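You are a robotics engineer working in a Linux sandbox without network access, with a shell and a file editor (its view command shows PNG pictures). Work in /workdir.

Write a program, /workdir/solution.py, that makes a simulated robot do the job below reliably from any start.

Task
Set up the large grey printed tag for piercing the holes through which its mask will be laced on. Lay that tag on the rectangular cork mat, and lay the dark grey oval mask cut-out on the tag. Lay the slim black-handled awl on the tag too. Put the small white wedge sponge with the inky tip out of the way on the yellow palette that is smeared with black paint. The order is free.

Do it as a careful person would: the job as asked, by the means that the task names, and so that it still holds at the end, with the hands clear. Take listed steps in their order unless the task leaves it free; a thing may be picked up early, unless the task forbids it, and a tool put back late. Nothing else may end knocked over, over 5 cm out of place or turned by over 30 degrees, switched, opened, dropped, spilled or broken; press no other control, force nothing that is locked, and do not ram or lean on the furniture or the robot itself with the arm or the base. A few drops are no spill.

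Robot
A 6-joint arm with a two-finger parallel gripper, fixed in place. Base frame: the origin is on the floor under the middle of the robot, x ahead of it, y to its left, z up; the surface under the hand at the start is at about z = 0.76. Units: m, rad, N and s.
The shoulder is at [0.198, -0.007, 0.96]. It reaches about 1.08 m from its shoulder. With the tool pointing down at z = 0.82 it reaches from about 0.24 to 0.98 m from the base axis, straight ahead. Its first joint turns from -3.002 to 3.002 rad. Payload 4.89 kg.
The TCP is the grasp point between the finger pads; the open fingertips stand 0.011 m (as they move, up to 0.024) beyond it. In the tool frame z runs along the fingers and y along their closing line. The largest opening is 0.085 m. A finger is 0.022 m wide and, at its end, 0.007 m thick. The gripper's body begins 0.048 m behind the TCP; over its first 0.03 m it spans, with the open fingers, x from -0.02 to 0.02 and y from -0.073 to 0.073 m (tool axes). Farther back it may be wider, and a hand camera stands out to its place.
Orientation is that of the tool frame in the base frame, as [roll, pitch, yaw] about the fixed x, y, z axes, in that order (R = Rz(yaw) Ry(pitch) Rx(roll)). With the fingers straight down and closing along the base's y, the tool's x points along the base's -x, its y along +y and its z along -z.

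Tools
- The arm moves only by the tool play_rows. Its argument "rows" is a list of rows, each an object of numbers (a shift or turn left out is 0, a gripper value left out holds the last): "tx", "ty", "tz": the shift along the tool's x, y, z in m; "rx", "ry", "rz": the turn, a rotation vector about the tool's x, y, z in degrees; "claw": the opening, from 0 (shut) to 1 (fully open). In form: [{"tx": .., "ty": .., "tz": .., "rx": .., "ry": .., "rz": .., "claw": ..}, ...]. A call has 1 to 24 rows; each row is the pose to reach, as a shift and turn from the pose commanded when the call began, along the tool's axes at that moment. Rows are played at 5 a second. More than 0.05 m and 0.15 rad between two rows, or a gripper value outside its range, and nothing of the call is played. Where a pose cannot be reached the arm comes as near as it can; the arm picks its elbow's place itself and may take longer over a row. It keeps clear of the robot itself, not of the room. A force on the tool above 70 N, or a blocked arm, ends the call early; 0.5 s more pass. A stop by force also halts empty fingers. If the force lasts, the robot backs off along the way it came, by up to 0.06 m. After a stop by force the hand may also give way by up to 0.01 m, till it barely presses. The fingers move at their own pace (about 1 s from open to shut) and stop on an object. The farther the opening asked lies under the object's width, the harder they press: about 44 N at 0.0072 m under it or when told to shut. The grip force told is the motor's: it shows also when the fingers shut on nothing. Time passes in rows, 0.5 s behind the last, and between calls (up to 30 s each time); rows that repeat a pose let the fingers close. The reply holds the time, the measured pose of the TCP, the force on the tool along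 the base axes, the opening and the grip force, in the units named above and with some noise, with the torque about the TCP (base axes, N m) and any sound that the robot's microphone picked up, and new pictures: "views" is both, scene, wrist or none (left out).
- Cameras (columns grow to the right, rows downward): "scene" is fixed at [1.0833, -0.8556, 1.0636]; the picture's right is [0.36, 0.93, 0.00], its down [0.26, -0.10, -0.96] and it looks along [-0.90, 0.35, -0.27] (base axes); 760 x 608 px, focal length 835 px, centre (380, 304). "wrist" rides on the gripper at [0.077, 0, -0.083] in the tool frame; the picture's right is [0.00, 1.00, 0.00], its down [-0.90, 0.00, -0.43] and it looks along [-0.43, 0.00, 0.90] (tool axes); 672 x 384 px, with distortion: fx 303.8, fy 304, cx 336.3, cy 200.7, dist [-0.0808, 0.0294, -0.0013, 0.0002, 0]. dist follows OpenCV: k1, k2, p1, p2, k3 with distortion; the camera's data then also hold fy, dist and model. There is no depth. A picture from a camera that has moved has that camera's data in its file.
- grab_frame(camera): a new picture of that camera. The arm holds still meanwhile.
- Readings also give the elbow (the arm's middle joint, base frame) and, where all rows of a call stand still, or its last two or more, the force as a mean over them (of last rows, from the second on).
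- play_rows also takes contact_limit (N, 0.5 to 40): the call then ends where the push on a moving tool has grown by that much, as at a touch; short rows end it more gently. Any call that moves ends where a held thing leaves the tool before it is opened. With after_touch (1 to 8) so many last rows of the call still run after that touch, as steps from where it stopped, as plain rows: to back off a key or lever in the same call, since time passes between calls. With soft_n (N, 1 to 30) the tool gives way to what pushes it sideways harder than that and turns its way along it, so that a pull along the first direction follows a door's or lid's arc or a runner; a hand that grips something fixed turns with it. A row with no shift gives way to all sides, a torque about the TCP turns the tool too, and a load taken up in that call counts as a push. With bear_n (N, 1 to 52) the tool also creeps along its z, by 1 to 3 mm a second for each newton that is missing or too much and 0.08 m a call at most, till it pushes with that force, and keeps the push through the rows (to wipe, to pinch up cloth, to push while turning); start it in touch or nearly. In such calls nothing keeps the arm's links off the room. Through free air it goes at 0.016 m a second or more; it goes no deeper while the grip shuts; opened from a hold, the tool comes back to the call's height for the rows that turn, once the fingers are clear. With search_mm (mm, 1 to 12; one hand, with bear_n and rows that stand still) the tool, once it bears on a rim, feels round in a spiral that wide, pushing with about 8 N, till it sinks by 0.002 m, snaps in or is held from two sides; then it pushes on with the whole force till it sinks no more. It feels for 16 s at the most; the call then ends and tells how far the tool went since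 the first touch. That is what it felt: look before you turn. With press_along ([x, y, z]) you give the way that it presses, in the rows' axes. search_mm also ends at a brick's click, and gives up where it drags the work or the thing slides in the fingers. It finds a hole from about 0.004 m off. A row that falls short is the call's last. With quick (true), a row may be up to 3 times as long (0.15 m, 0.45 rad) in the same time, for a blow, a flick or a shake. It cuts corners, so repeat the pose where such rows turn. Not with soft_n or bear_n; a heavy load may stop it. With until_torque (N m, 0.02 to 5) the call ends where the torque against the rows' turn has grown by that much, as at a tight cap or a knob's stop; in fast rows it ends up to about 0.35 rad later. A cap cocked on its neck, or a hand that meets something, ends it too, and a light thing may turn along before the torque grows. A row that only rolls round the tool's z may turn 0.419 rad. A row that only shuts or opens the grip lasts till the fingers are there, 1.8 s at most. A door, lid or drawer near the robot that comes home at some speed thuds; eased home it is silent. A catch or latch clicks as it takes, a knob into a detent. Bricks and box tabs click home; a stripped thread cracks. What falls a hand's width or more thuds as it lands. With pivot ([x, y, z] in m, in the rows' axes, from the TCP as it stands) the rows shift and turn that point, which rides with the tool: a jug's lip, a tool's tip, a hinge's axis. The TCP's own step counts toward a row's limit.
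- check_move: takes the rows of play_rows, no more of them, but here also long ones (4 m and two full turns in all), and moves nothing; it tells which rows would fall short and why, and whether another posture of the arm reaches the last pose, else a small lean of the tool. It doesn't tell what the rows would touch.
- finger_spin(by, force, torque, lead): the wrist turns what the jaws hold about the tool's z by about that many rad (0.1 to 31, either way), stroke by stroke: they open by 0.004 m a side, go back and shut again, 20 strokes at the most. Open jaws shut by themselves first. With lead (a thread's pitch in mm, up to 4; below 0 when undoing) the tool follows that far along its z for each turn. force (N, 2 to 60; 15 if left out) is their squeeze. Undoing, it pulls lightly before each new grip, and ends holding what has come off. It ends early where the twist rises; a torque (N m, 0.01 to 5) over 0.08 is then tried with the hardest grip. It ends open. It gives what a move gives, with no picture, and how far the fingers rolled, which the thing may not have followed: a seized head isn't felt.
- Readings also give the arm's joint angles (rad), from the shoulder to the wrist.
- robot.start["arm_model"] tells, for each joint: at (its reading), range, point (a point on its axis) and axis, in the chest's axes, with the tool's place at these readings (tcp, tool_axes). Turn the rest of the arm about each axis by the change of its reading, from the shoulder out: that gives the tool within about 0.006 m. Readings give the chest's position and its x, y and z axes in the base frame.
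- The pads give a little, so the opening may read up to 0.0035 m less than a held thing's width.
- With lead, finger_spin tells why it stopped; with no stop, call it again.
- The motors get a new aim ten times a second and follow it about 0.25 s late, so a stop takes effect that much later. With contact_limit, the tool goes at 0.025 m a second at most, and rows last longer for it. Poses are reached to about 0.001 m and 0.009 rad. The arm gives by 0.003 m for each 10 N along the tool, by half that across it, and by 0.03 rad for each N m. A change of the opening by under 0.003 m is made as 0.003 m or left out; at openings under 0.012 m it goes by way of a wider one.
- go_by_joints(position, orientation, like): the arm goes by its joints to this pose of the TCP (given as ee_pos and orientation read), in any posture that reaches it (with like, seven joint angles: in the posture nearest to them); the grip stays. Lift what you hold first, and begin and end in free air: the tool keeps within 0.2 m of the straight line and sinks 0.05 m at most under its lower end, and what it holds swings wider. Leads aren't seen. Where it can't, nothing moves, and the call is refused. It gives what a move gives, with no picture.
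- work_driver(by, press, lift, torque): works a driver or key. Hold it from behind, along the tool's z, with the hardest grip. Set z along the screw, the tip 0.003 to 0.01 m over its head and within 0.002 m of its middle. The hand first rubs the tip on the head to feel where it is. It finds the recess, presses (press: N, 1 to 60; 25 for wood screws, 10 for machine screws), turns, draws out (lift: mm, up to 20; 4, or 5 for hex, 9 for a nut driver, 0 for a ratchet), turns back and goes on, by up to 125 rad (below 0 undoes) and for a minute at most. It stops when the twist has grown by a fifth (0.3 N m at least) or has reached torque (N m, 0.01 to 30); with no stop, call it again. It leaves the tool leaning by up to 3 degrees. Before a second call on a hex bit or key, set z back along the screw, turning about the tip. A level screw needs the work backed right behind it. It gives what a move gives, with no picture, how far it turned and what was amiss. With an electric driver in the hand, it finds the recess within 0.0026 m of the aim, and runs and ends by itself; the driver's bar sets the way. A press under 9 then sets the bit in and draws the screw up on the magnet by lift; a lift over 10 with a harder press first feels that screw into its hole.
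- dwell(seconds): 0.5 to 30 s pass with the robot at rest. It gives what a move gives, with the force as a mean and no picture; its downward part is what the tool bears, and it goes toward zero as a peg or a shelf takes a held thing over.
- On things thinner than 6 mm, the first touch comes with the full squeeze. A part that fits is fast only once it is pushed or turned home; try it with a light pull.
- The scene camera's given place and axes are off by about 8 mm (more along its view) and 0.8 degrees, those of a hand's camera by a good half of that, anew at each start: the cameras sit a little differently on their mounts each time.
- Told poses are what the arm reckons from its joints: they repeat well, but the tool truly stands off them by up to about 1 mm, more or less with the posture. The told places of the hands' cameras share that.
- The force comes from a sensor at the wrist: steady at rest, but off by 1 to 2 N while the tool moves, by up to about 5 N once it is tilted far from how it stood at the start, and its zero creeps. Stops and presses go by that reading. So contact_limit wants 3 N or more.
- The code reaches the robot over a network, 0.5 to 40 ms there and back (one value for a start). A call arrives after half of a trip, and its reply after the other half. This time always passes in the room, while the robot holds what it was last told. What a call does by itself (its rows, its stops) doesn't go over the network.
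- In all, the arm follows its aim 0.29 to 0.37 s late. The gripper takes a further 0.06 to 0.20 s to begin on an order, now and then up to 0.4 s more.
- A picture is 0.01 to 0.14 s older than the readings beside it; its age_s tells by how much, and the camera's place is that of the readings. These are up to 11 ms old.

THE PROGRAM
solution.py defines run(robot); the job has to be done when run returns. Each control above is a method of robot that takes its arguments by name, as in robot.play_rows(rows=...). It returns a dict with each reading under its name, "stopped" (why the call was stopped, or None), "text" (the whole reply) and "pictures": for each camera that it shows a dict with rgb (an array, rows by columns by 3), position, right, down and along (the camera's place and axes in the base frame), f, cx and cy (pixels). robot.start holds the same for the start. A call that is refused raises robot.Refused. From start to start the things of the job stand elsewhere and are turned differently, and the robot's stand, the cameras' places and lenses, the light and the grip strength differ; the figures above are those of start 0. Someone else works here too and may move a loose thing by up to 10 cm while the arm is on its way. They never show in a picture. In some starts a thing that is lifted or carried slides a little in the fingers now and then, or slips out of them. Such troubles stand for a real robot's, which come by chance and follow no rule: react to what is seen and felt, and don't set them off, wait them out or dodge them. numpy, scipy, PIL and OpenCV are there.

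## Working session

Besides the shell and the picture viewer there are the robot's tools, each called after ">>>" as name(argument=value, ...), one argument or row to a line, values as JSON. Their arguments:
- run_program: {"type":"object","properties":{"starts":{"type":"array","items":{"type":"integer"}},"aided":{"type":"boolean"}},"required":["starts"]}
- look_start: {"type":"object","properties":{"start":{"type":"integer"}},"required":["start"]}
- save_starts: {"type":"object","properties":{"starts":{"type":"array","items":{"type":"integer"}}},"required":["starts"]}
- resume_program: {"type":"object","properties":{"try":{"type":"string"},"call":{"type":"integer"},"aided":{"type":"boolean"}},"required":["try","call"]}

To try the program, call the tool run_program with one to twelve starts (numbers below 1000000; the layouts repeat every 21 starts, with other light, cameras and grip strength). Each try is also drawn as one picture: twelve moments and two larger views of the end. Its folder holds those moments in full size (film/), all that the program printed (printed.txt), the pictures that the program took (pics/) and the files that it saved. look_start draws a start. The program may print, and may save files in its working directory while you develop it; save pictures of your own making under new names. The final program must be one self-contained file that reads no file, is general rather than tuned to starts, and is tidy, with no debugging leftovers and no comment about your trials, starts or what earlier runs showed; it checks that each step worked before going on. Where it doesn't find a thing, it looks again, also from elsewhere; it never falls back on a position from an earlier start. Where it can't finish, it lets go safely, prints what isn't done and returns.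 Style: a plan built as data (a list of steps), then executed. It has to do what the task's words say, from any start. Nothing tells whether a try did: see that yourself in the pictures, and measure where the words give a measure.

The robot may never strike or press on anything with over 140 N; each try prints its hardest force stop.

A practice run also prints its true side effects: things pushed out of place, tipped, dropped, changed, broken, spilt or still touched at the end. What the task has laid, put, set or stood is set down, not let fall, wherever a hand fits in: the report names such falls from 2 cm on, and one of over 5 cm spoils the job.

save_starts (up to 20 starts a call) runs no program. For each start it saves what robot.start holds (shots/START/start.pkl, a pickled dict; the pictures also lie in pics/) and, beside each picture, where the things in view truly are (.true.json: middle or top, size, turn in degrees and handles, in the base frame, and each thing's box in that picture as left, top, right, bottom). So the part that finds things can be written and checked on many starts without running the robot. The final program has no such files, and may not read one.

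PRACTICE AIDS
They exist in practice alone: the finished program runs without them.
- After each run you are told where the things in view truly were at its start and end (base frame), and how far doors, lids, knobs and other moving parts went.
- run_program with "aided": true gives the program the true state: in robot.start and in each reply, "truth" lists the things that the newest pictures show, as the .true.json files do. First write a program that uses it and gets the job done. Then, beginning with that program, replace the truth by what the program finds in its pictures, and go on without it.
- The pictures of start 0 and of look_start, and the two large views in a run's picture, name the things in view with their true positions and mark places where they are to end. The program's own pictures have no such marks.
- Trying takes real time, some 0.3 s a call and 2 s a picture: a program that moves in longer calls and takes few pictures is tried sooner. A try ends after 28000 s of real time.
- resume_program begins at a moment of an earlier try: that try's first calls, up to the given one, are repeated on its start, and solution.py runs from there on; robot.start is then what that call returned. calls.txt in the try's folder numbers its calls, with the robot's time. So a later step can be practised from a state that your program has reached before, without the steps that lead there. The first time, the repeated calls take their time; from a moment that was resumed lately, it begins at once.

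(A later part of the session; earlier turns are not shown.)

>>> run_program(
  starts=[302,303,304,305,306,307,308,309],
)

```text
start 302: the program ran to its end; ended at 548 s after 167 calls; force stops 0; side effects: none; picture: runs/069_start302/film.png
truly, at the start (base frame, m): printed tag middle [0.49, -0.517, 0.761], turned -137.0 degrees; cork piercing mat top [0.735, -0.615, 0.768], turned -135.0 degrees; mask cut-out middle [0.495, -0.665, 0.804], turned -135.0 degrees; awl middle [0.257, -0.443, 0.767], turned 60.0 degrees; wedge sponge middle [0.301, -0.588, 0.767]; paint palette middle [0.371, -0.761, 0.765], turned -135.0 degrees; ink roller middle [0.112, -0.647, 0.77], turned -135.0 degrees; coffee mug middle [0.293, -0.712, 0.81], turned -127.0 degrees; rubber roller middle [0.144, -0.679, 0.777], turned to -0.0 degrees (shut 0.0, open 360.0); short eyelash yarn middle [0.398, -0.628, 0.761]; computer mouse middle [0.176, -0.76, 0.773], turned -135.0 degrees; cord offcut middle [0.41, -0.701, 0.761]; plastic spatula middle [0.309, -0.765, 0.764], turned -135.0 degrees; long eyelash yarn middle [0.408, -0.733, 0.761]; thread spool middle [0.495, -0.665, 0.782], turned -135.0 degrees; plastic cup middle [0.253, -0.821, 0.797], turned -135.0 degrees
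truly, at the end (base frame, m): printed tag middle [0.739, -0.62, 0.769], turned -47.0 degrees; cork piercing mat top [0.736, -0.615, 0.768], turned -135.0 degrees; mask cut-out middle [0.755, -0.627, 0.77], turned -62.0 degrees; awl middle [0.728, -0.592, 0.776], turned 43.0 degrees; wedge sponge middle [0.376, -0.751, 0.775]; paint palette middle [0.371, -0.761, 0.765], turned -135.0 degrees; lid middle [0.718, -0.454, 0.818], turned 15.0 degrees; cork piercing mat middle [0.736, -0.615, 0.764], turned -135.0 degrees; punch lever middle [0.62, -0.733, 0.826], turned to -0.0 degrees (shut 0.0, open 24.0); medium jar middle [0.718, -0.454, 0.79], turned 15.0 degrees; lever punch middle [0.614, -0.727, 0.782], turned -135.0 degrees; brick stencil middle [0.668, -0.444, 0.76], its own corners [[0.668, -0.37, 0.76], [0.617, -0.391, 0.76], [0.669, -0.519, 0.76], [0.72, -0.498, 0.76]], 100% lying open; shallow paint pot middle [0.716, -0.405, 0.768], turned -135.0 degrees; thread spool middle [0.492, -0.663, 0.782], turned -135.0 degrees; small glue bottle middle [0.709, -0.368, 0.768], turned -66.0 degrees; leaf stencil middle [0.59, -0.366, 0.761], its own corners [[0.6, -0.233, 0.761], [0.484, -0.285, 0.761], [0.58, -0.499, 0.76], [0.697, -0.447, 0.761]], 100% lying open
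truly, parts that move: rubber roller turns from 0 (shut) to 360 (open) degrees: -0 at the start, -0 to -0 on the way, -0 at the end; punch lever turns from 0 (shut) to 24 (open) degrees: -0 at the start, -0 to -0 on the way, -0 at the end

start 303: the program ran to its end; ended at 496 s after 154 calls; force stops 0; side effects: none; picture: runs/069_start303/film.png
truly, at the start (base frame, m): printed tag middle [0.526, -0.482, 0.761], turned -137.0 degrees; cork piercing mat top [0.771, -0.58, 0.768], turned -135.0 degrees; mask cut-out middle [0.53, -0.629, 0.804], turned -135.0 degrees; awl middle [0.36, -0.45, 0.767], turned 112.0 degrees; wedge sponge middle [0.336, -0.553, 0.767]; paint palette middle [0.406, -0.726, 0.765], turned -135.0 degrees; ink roller middle [0.147, -0.612, 0.77], turned -135.0 degrees; rubber roller middle [0.179, -0.644, 0.777], turned to -0.0 degrees (shut 0.0, open 360.0); computer mouse middle [0.212, -0.725, 0.773], turned -135.0 degrees; coffee mug middle [0.329, -0.677, 0.81], turned -127.0 degrees; marker pen middle [0.076, -0.867, 0.769], turned 35.0 degrees; brown paint bottle middle [-0.141, -0.495, 0.599], turned -45.0 degrees; plastic cup middle [0.289, -0.786, 0.797], turned -135.0 degrees; cyan paint bottle middle [-0.08, -0.562, 0.567], turned 39.0 degrees; purple paint bottle middle [-0.184, -0.537, 0.599], turned -85.0 degrees; indigo paint bottle middle [-0.079, -0.636, 0.567], turned 58.0 degrees
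truly, at the end (base frame, m): printed tag middle [0.772, -0.586, 0.769], turned -43.0 degrees; cork piercing mat top [0.771, -0.58, 0.768], turned -135.0 degrees; mask cut-out middle [0.779, -0.599, 0.77], turned 167.0 degrees; awl middle [0.756, -0.559, 0.776], turned 47.0 degrees; wedge sponge middle [0.408, -0.716, 0.775]; paint palette middle [0.406, -0.726, 0.765], turned -135.0 degrees; cork piercing mat middle [0.771, -0.58, 0.764], turned -135.0 degrees; lid middle [0.754, -0.419, 0.818], turned 15.0 degrees; punch lever middle [0.656, -0.698, 0.826], turned to -0.0 degrees (shut 0.0, open 24.0); medium jar middle [0.754, -0.419, 0.79], turned 15.0 degrees; punch pin middle [0.62, -0.663, 0.787], slid to -0.0 (shut 0.0, open 0.006); lever punch middle [0.649, -0.692, 0.782], turned -135.0 degrees; brick stencil middle [0.704, -0.409, 0.76], its own corners [[0.703, -0.335, 0.76], [0.652, -0.355, 0.76], [0.704, -0.483, 0.76], [0.755, -0.463, 0.76]], 100% lying open; shallow paint pot middle [0.751, -0.37, 0.768], turned -135.0 degrees; thread spool middle [0.528, -0.627, 0.782], turned -135.0 degrees; small glue bottle middle [0.745, -0.332, 0.768], turned -66.0 degrees
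truly, parts that move: rubber roller turns from 0 (shut) to 360 (open) degrees: -0 at the start, -0 to -0 on the way, -0 at the end; binder clip handle turns from 0 (shut) to 32 (open) degrees: -0 at the start, -0 to -0 on the way, -0 at the end; punch lever turns from 0 (shut) to 24 (open) degrees: -0 at the start, -0 to -0 on the way, -0 at the end; punch pin slides from 0 (shut) to 6 (open) mm: -0 at the start, -0 to -0 on the way, -0 at the end

start 304: the program ran to its end; ended at 532 s after 168 calls; force stops 0; side effects: none; picture: runs/069_start304/film.png
truly, at the start (base frame, m): printed tag middle [0.455, -0.482, 0.761], turned -137.0 degrees; cork piercing mat top [0.7, -0.58, 0.768], turned -135.0 degrees; mask cut-out middle [0.46, -0.629, 0.804], turned -135.0 degrees; awl middle [0.212, -0.438, 0.767], turned -101.0 degrees; wedge sponge middle [0.265, -0.553, 0.767]; paint palette middle [0.336, -0.725, 0.765], turned -135.0 degrees; painted sheet middle [0.573, -0.249, 0.76], its own corners [[0.552, -0.129, 0.76], [0.453, -0.228, 0.76], [0.593, -0.368, 0.761], [0.692, -0.269, 0.76]], 100% lying open; leaf stencil middle [0.555, -0.331, 0.761], its own corners [[0.565, -0.197, 0.761], [0.448, -0.25, 0.761], [0.545, -0.464, 0.76], [0.661, -0.412, 0.761]], 100% lying open; elastic offcut middle [0.642, -0.332, 0.761]; small glue bottle middle [0.674, -0.332, 0.768], turned -66.0 degrees; lid middle [0.683, -0.419, 0.818], turned 15.0 degrees; shallow paint pot middle [0.68, -0.37, 0.768], turned -135.0 degrees; brick stencil middle [0.633, -0.409, 0.76], its own corners [[0.633, -0.335, 0.76], [0.582, -0.355, 0.76], [0.633, -0.483, 0.76], [0.684, -0.463, 0.76]], 100% lying open; medium jar middle [0.683, -0.419, 0.79],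 turned 15.0 degrees; gel plate middle [0.771, -0.177, 0.766], turned -135.0 degrees; rubber stamp middle [0.813, -0.035, 0.799], turned -45.0 degrees
truly, at the end (base frame, m): printed tag middle [0.702, -0.584, 0.769], turned -44.0 degrees; cork piercing mat top [0.7, -0.58, 0.768], turned -135.0 degrees; mask cut-out middle [0.705, -0.599, 0.77], turned 137.0 degrees; awl middle [0.685, -0.555, 0.776], turned 47.0 degrees; wedge sponge middle [0.338, -0.716, 0.775]; paint palette middle [0.336, -0.725, 0.765], turned -135.0 degrees; punch lever middle [0.585, -0.698, 0.826], turned to -0.0 degrees (shut 0.0, open 24.0); punch pin middle [0.55, -0.662, 0.787], slid to -0.0 (shut 0.0, open 0.006); cork piercing mat middle [0.7, -0.58, 0.764], turned -135.0 degrees; lever punch middle [0.579, -0.691, 0.782], turned -135.0 degrees; lid middle [0.683, -0.419, 0.818], turned 15.0 degrees; thread spool middle [0.458, -0.627, 0.782], turned -135.0 degrees; medium jar middle [0.683, -0.419, 0.79], turned 15.0 degrees; brick stencil middle [0.633, -0.409, 0.76], its own corners [[0.633, -0.335, 0.76], [0.582, -0.355, 0.76], [0.633, -0.483, 0.76], [0.684, -0.463, 0.76]], 100% lying open; shallow paint pot middle [0.68, -0.37, 0.768], turned -135.0 degrees; black lacing cord middle [0.491, -0.838, 0.761]
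truly, parts that move: rubber roller turns from 0 (shut) to 360 (open) degrees: -0 at the start, -0 to -0 on the way, -0 at the end; punch pin slides from 0 (shut) to 6 (open) mm: -0 at the start, -0 to -0 on the way, -0 at the end; punch lever turns from 0 (shut) to 24 (open) degrees: -0 at the start, -0 to -0 on the way, -0 at the end; binder clip handle turns from 0 (shut) to 32 (open) degrees: -0 at the start, -0 to -0 on the way, -0 at the end

start 305: the program ran to its end; ended at 521 s after 159 calls; force stops 0; side effects: none; picture: runs/069_start305/film.png
truly, at the start (base frame, m): printed tag middle [0.526, -0.552, 0.761], turned -137.0 degrees; cork piercing mat top [0.771, -0.65, 0.768], turned -135.0 degrees; mask cut-out middle [0.53, -0.7, 0.804], turned -135.0 degrees; awl middle [0.287, -0.574, 0.767], turned -116.0 degrees; wedge sponge middle [0.336, -0.623, 0.767]; paint palette middle [0.406, -0.796, 0.765], turned -135.0 degrees; painted sheet middle [0.644, -0.319, 0.76], its own corners [[0.623, -0.2, 0.76], [0.524, -0.299, 0.76], [0.664, -0.439, 0.761], [0.763, -0.34, 0.76]], 100% lying open; leaf stencil middle [0.626, -0.401, 0.761], its own corners [[0.636, -0.268, 0.761], [0.519, -0.32, 0.761], [0.615, -0.535, 0.76], [0.732, -0.482, 0.761]], 100% lying open; small glue bottle middle [0.745, -0.403, 0.768], turned -66.0 degrees; brick stencil middle [0.704, -0.48, 0.76], its own corners [[0.704, -0.405, 0.76], [0.653, -0.426, 0.76], [0.704, -0.554, 0.76], [0.755, -0.533, 0.76]], 100% lying open; short eyelash yarn middle [0.433, -0.664, 0.761]
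truly, at the end (base frame, m): printed tag middle [0.775, -0.652, 0.769], turned -44.0 degrees; cork piercing mat top [0.771, -0.651, 0.768], turned -135.0 degrees; mask cut-out middle [0.789, -0.659, 0.77], turned -74.0 degrees; awl middle [0.747, -0.638, 0.776], turned -134.0 degrees; wedge sponge middle [0.4, -0.786, 0.775]; paint palette middle [0.406, -0.796, 0.765], turned -135.0 degrees; lid middle [0.754, -0.49, 0.818], turned 15.0 degrees; cork piercing mat middle [0.771, -0.651, 0.764], turned -135.0 degrees; punch lever middle [0.656, -0.769, 0.826], turned to -0.0 degrees (shut 0.0, open 24.0); medium jar middle [0.754, -0.49, 0.79], turned 15.0 degrees; punch pin middle [0.62, -0.733, 0.787], slid to -0.0 (shut 0.0, open 0.006); lever punch middle [0.649, -0.762, 0.782], turned -135.0 degrees; brick stencil middle [0.704, -0.48, 0.76], its own corners [[0.704, -0.405, 0.76], [0.653, -0.426, 0.76], [0.704, -0.554, 0.76], [0.755, -0.533, 0.76]], 100% lying open; shallow paint pot middle [0.751, -0.441, 0.768], turned -135.0 degrees; thread spool middle [0.528, -0.697, 0.782], turned -135.0 degrees; small glue bottle middle [0.745, -0.403, 0.768], turned -66.0 degrees
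truly, parts that move: punch pin slides from 0 (shut) to 6 (open) mm: -0 at the start, -0 to -0 on the way, -0 at the end; rubber roller turns from 0 (shut) to 360 (open) degrees: -0 at the start, -0 to -0 on the way, -0 at the end; punch lever turns from 0 (shut) to 24 (open) degrees: -0 at the start, -0 to -0 on the way, -0 at the end; binder clip handle turns from 0 (shut) to 32 (open) degrees: -0 at the start, -0 to -0 on the way, -0 at the end

start 306: the program ran to its end; ended at 470 s after 149 calls; force stops 0; side effects: none; picture: runs/069_start306/film.png
truly, at the start (base frame, m): printed tag middle [0.42, -0.517, 0.761], turned -137.0 degrees; cork piercing mat top [0.665, -0.615, 0.768], turned -135.0 degrees; mask cut-out middle [0.424, -0.665, 0.804], turned -135.0 degrees; awl middle [0.272, -0.498, 0.767], turned 114.0 degrees; wedge sponge middle [0.23, -0.588, 0.767]; paint palette middle [0.3, -0.761, 0.765], turned -135.0 degrees; ink roller middle [0.041, -0.647, 0.77], turned -135.0 degrees; rubber roller middle [0.073, -0.679, 0.777], turned to -0.0 degrees (shut 0.0, open 360.0); computer mouse middle [0.106, -0.76, 0.773], turned -135.0 degrees; coffee mug middle [0.223, -0.712, 0.81], turned -127.0 degrees; plastic cup middle [0.183, -0.821, 0.797], turned -135.0 degrees; plastic spatula middle [0.238, -0.765, 0.764], turned -135.0 degrees; marker pen middle [-0.03, -0.903, 0.769], turned 35.0 degrees; rinse jar middle [0.245, -0.859, 0.813], turned -135.0 degrees; short eyelash yarn middle [0.327, -0.628, 0.761]; cup of creamer middle [0.099, -0.933, 0.788], turned -135.0 degrees
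truly, at the end (base frame, m): printed tag middle [0.668, -0.618, 0.769], turned -44.0 degrees; cork piercing mat top [0.665, -0.616, 0.768], turned -135.0 degrees; mask cut-out middle [0.673, -0.633, 0.77], turned 151.0 degrees; awl middle [0.652, -0.589, 0.776], turned 46.0 degrees; wedge sponge middle [0.301, -0.751, 0.775]; paint palette middle [0.3, -0.761, 0.765], turned -135.0 degrees; lid middle [0.648, -0.454, 0.818], turned 15.0 degrees; cork piercing mat middle [0.665, -0.616, 0.764], turned -135.0 degrees; medium jar middle [0.648, -0.454, 0.79], turned 15.0 degrees; punch lever middle [0.55, -0.733, 0.826], turned to -0.0 degrees (shut 0.0, open 24.0); brick stencil middle [0.598, -0.444, 0.76], its own corners [[0.597, -0.37, 0.76], [0.546, -0.391, 0.76], [0.598, -0.519, 0.76], [0.649, -0.498, 0.76]], 100% lying open; shallow paint pot middle [0.645, -0.405, 0.768], turned -135.0 degrees; punch pin middle [0.514, -0.698, 0.787], slid to -0.0 (shut 0.0, open 0.006); small glue bottle middle [0.639, -0.368, 0.768], turned -66.0 degrees; lever punch middle [0.543, -0.727, 0.782], turned -135.0 degrees; leaf stencil middle [0.52, -0.366, 0.761], its own corners [[0.53, -0.233, 0.761], [0.413, -0.285, 0.761], [0.509, -0.499, 0.76], [0.626, -0.447, 0.761]], 100% lying open
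truly, parts that move: rubber roller turns from 0 (shut) to 360 (open) degrees: -0 at the start, -0 to -0 on the way, -0 at the end; punch lever turns from 0 (shut) to 24 (open) degrees: -0 at the start, -0 to -0 on the way, -0 at the end; punch pin slides from 0 (shut) to 6 (open) mm: -0 at the start, -0 to -0 on the way, -0 at the end

start 307: the program ran to its end; ended at 520 s after 161 calls; force stops 0; side effects: none; picture: runs/069_start307/film.png
truly, at the start (base frame, m): printed tag middle [0.491, -0.517, 0.761], turned -137.0 degrees; cork piercing mat top [0.736, -0.615, 0.768], turned -135.0 degrees; mask cut-out middle [0.495, -0.665, 0.804], turned -135.0 degrees; awl middle [0.258, -0.486, 0.767], turned -44.0 degrees; wedge sponge middle [0.301, -0.588, 0.767]; paint palette middle [0.371, -0.761, 0.765], turned -135.0 degrees; ink roller middle [0.112, -0.647, 0.77], turned -135.0 degrees; rubber roller middle [0.144, -0.679, 0.777], turned to -0.0 degrees (shut 0.0, open 360.0); coffee mug middle [0.293, -0.712, 0.81], turned -127.0 degrees; computer mouse middle [0.177, -0.76, 0.773], turned -135.0 degrees; short eyelash yarn middle [0.398, -0.628, 0.761]; plastic spatula middle [0.309, -0.765, 0.764], turned -135.0 degrees; plastic cup middle [0.253, -0.821, 0.797], turned -135.0 degrees; cord offcut middle [0.41, -0.701, 0.761]; long eyelash yarn middle [0.408, -0.733, 0.761]; plastic card middle [0.363, -0.788, 0.767], turned -135.0 degrees
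truly, at the end (base frame, m): printed tag middle [0.739, -0.621, 0.769], turned -45.0 degrees; cork piercing mat top [0.736, -0.615, 0.768], turned -135.0 degrees; mask cut-out middle [0.755, -0.627, 0.77], turned -60.0 degrees; awl middle [0.725, -0.596, 0.776], turned 45.0 degrees; wedge sponge middle [0.374, -0.752, 0.775]; paint palette middle [0.371, -0.761, 0.765], turned -135.0 degrees; lid middle [0.718, -0.454, 0.818], turned 15.0 degrees; cork piercing mat middle [0.736, -0.615, 0.764], turned -135.0 degrees; punch lever middle [0.62, -0.733, 0.826], turned to -0.0 degrees (shut 0.0, open 24.0); medium jar middle [0.718, -0.454, 0.79], turned 15.0 degrees; punch pin middle [0.585, -0.698, 0.787], slid to -0.0 (shut 0.0, open 0.006); lever punch middle [0.614, -0.727, 0.782], turned -135.0 degrees; brick stencil middle [0.668, -0.444, 0.76], its own corners [[0.668, -0.37, 0.76], [0.617, -0.391, 0.76], [0.669, -0.519, 0.76], [0.72, -0.498, 0.76]], 100% lying open; shallow paint pot middle [0.716, -0.405, 0.768], turned -135.0 degrees; thread spool middle [0.493, -0.663, 0.782], turned -135.0 degrees; small glue bottle middle [0.709, -0.368, 0.768], turned -66.0 degrees
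truly, parts that move: rubber roller turns from 0 (shut) to 360 (open) degrees: -0 at the start, -0 to -0 on the way, -0 at the end; punch pin slides from 0 (shut) to 6 (open) mm: -0 at the start, -0 to -0 on the way, -0 at the end; punch lever turns from 0 (shut) to 24 (open) degrees: -0 at the start, -0 to -0 on the way, -0 at the end; binder clip handle turns from 0 (shut) to 32 (open) degrees: -0 at the start, -0 to -0 on the way, -0 at the end

start 308: the program ran to its end; ended at 628 s after 195 calls; force stops 0; side effects: none; picture: runs/069_start308/film.png
truly, at the start (base frame, m): printed tag middle [0.42, -0.517, 0.761], turned -137.0 degrees; cork piercing mat top [0.665, -0.615, 0.768], turned -135.0 degrees; mask cut-out middle [0.424, -0.665, 0.804], turned -135.0 degrees; awl middle [0.18, -0.483, 0.767], turned -108.0 degrees; wedge sponge middle [0.23, -0.588, 0.767]; paint palette middle [0.3, -0.761, 0.765], turned -135.0 degrees; ink roller middle [0.041, -0.647, 0.77], turned -135.0 degrees; rubber roller middle [0.073, -0.679, 0.777], turned to -0.0 degrees (shut 0.0, open 360.0); computer mouse middle [0.106, -0.76, 0.773], turned -135.0 degrees; coffee mug middle [0.223, -0.712, 0.81], turned -127.0 degrees; plastic spatula middle [0.238, -0.765, 0.764], turned -135.0 degrees; plastic cup middle [0.183, -0.821, 0.797], turned -135.0 degrees; short eyelash yarn middle [0.327, -0.628, 0.761]; marker pen middle [-0.03, -0.903, 0.769], turned 35.0 degrees; plastic card middle [0.292, -0.788, 0.767], turned -135.0 degrees; rinse jar middle [0.245, -0.859, 0.813], turned -135.0 degrees
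truly, at the end (base frame, m): printed tag middle [0.67, -0.627, 0.769], turned -53.0 degrees; cork piercing mat top [0.665, -0.615, 0.768], turned -135.0 degrees; mask cut-out middle [0.686, -0.634, 0.77], turned -67.0 degrees; awl middle [0.645, -0.61, 0.776], turned -143.0 degrees; wedge sponge middle [0.305, -0.751, 0.775]; paint palette middle [0.3, -0.761, 0.765], turned -135.0 degrees; punch lever middle [0.55, -0.733, 0.826], turned to -0.0 degrees (shut 0.0, open 24.0); cork piercing mat middle [0.665, -0.615, 0.764], turned -135.0 degrees; punch pin middle [0.514, -0.698, 0.787], slid to -0.0 (shut 0.0, open 0.006); lever punch middle [0.543, -0.727, 0.782], turned -135.0 degrees; lid middle [0.648, -0.454, 0.818], turned 15.0 degrees; thread spool middle [0.422, -0.662, 0.782], turned -135.0 degrees; medium jar middle [0.648, -0.454, 0.79], turned 15.0 degrees; brick stencil middle [0.598, -0.444, 0.76], its own corners [[0.597, -0.37, 0.76], [0.546, -0.391, 0.76], [0.598, -0.519, 0.76], [0.649, -0.498, 0.76]], 100% lying open; shallow paint pot middle [0.645, -0.405, 0.768], turned -135.0 degrees; black lacing cord middle [0.456, -0.873, 0.761]
truly, parts that move: rubber roller turns from 0 (shut) to 360 (open) degrees: -0 at the start, -0 to -0 on the way, -0 at the end; punch lever turns from 0 (shut) to 24 (open) degrees: -0 at the start, -0 to -0 on the way, -0 at the end; punch pin slides from 0 (shut) to 6 (open) mm: -0 at the start, -0 to -0 on the way, -0 at the end; binder clip handle turns from 0 (shut) to 32 (open) degrees: -0 at the start, -0 to -0 on the way, -0 at the end
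Setback while trying to lay the tag on the mat: stopped in row 12: the held thing left the tool; the commanded pose is now the measured one

start 309: the program ran to its end; ended at 513 s after 158 calls; force stops 0; side effects: none; picture: runs/069_start309/film.png
truly, at the start (base frame, m): printed tag middle [0.491, -0.588, 0.761], turned -137.0 degrees; cork piercing mat top [0.736, -0.686, 0.768], turned -135.0 degrees; mask cut-out middle [0.495, -0.735, 0.804], turned -135.0 degrees; awl middle [0.19, -0.608, 0.767], turned -157.0 degrees; wedge sponge middle [0.301, -0.659, 0.767]; paint palette middle [0.371, -0.832, 0.765], turned -135.0 degrees; short eyelash yarn middle [0.398, -0.699, 0.761]; coffee mug middle [0.293, -0.783, 0.81], turned -127.0 degrees; thread spool middle [0.495, -0.735, 0.782], turned -135.0 degrees; rubber roller middle [0.144, -0.75, 0.777], turned to -0.0 degrees (shut 0.0, open 360.0); cord offcut middle [0.41, -0.772, 0.761]; ink roller middle [0.112, -0.718, 0.77], turned -135.0 degrees; long eyelash yarn middle [0.408, -0.803, 0.761]; leaf stencil middle [0.59, -0.437, 0.761], its own corners [[0.6, -0.303, 0.761], [0.484, -0.356, 0.761], [0.58, -0.57, 0.76], [0.697, -0.518, 0.761]], 100% lying open; plastic spatula middle [0.309, -0.836, 0.764], turned -135.0 degrees; computer mouse middle [0.177, -0.831, 0.773], turned -135.0 degrees
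truly, at the end (base frame, m): printed tag middle [0.739, -0.695, 0.769], turned -44.0 degrees; cork piercing mat top [0.736, -0.687, 0.768], turned -135.0 degrees; mask cut-out middle [0.746, -0.707, 0.77], turned 167.0 degrees; awl middle [0.711, -0.681, 0.776], turned -134.0 degrees; wedge sponge middle [0.374, -0.824, 0.775]; paint palette middle [0.371, -0.832, 0.765], turned -135.0 degrees; punch lever middle [0.62, -0.804, 0.826], turned to -0.0 degrees (shut 0.0, open 24.0); punch pin middle [0.585, -0.769, 0.787], slid to -0.0 (shut 0.0, open 0.006); cork piercing mat middle [0.736, -0.687, 0.764], turned -135.0 degrees; lever punch middle [0.614, -0.797, 0.782], turned -135.0 degrees; lid middle [0.718, -0.525, 0.818], turned 15.0 degrees; thread spool middle [0.493, -0.733, 0.782], turned -135.0 degrees; medium jar middle [0.718, -0.525, 0.79], turned 15.0 degrees; brick stencil middle [0.668, -0.515, 0.76], its own corners [[0.668, -0.441, 0.76], [0.617, -0.461, 0.76], [0.669, -0.589, 0.76], [0.72, -0.569, 0.76]], 100% lying open; shallow paint pot middle [0.716, -0.476, 0.768], turned -135.0 degrees; small glue bottle middle [0.709, -0.438, 0.768], turned -66.0 degrees
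truly, parts that move: rubber roller turns from 0 (shut) to 360 (open) degrees: -0 at the start, -0 to -0 on the way, -0 at the end; punch pin slides from 0 (shut) to 6 (open) mm: -0 at the start, -0 to -0 on the way, -0 at the end; binder clip handle turns from 0 (shut) to 32 (open) degrees: -0 at the start, -0 to -0 on the way, -0 at the end; punch lever turns from 0 (shut) to 24 (open) degrees: -0 at the start, -0 to -0 on the way, -0 at the end
```

```bash
cd /workdir && cmp solution.py final_068.py.bak && python -m py_compile solution.py && echo ok && ls runs | tail -12
```

```text
ok
067_start274
067_start275
068_start300
068_start301
069_start302
069_start303
069_start304
069_start305
069_start306
069_start307
069_start308
069_start309
```

View /workdir/runs/069_start308/film.png

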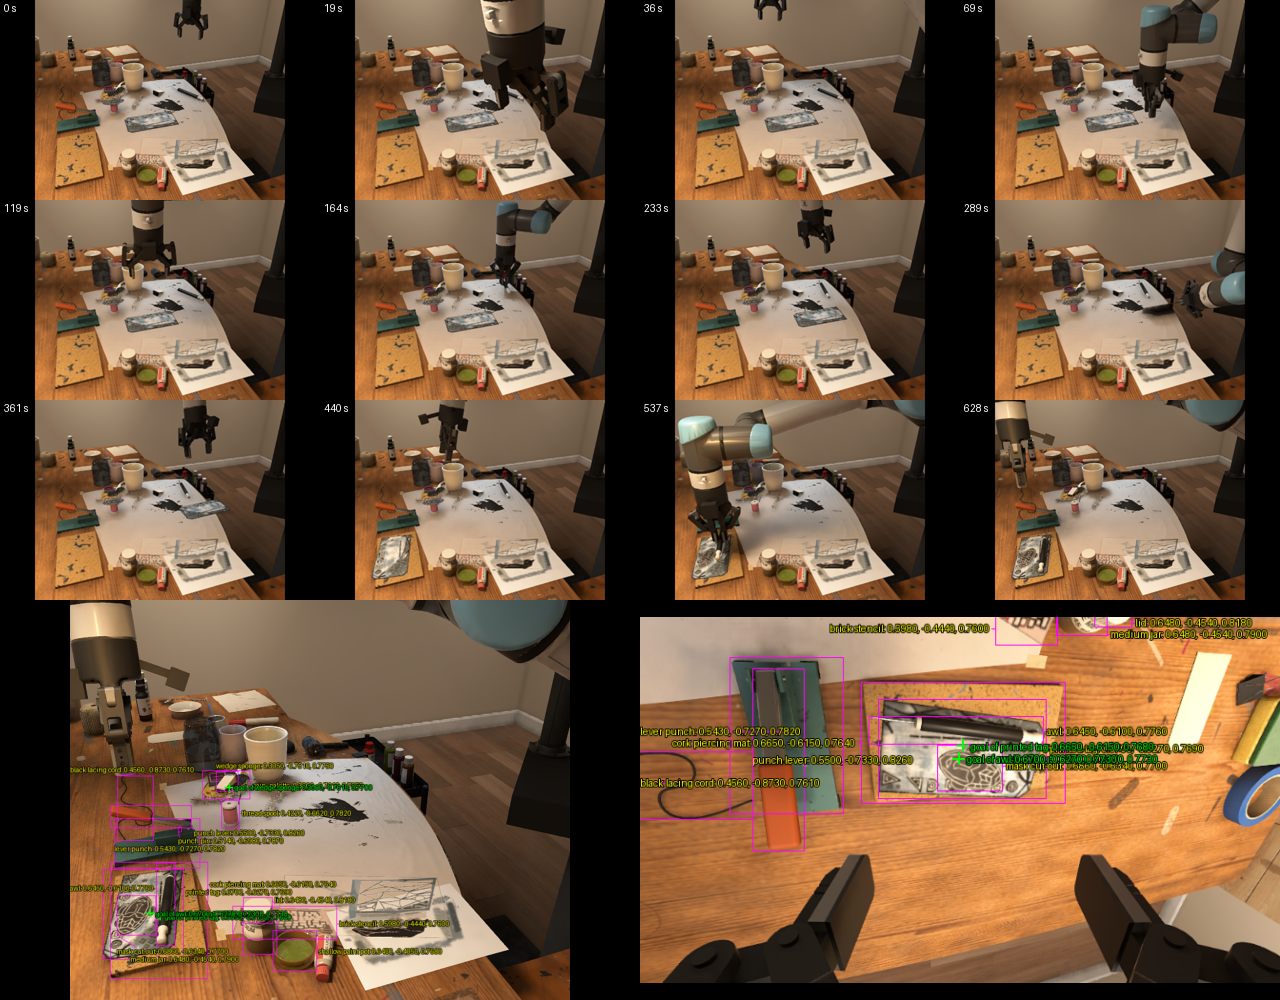

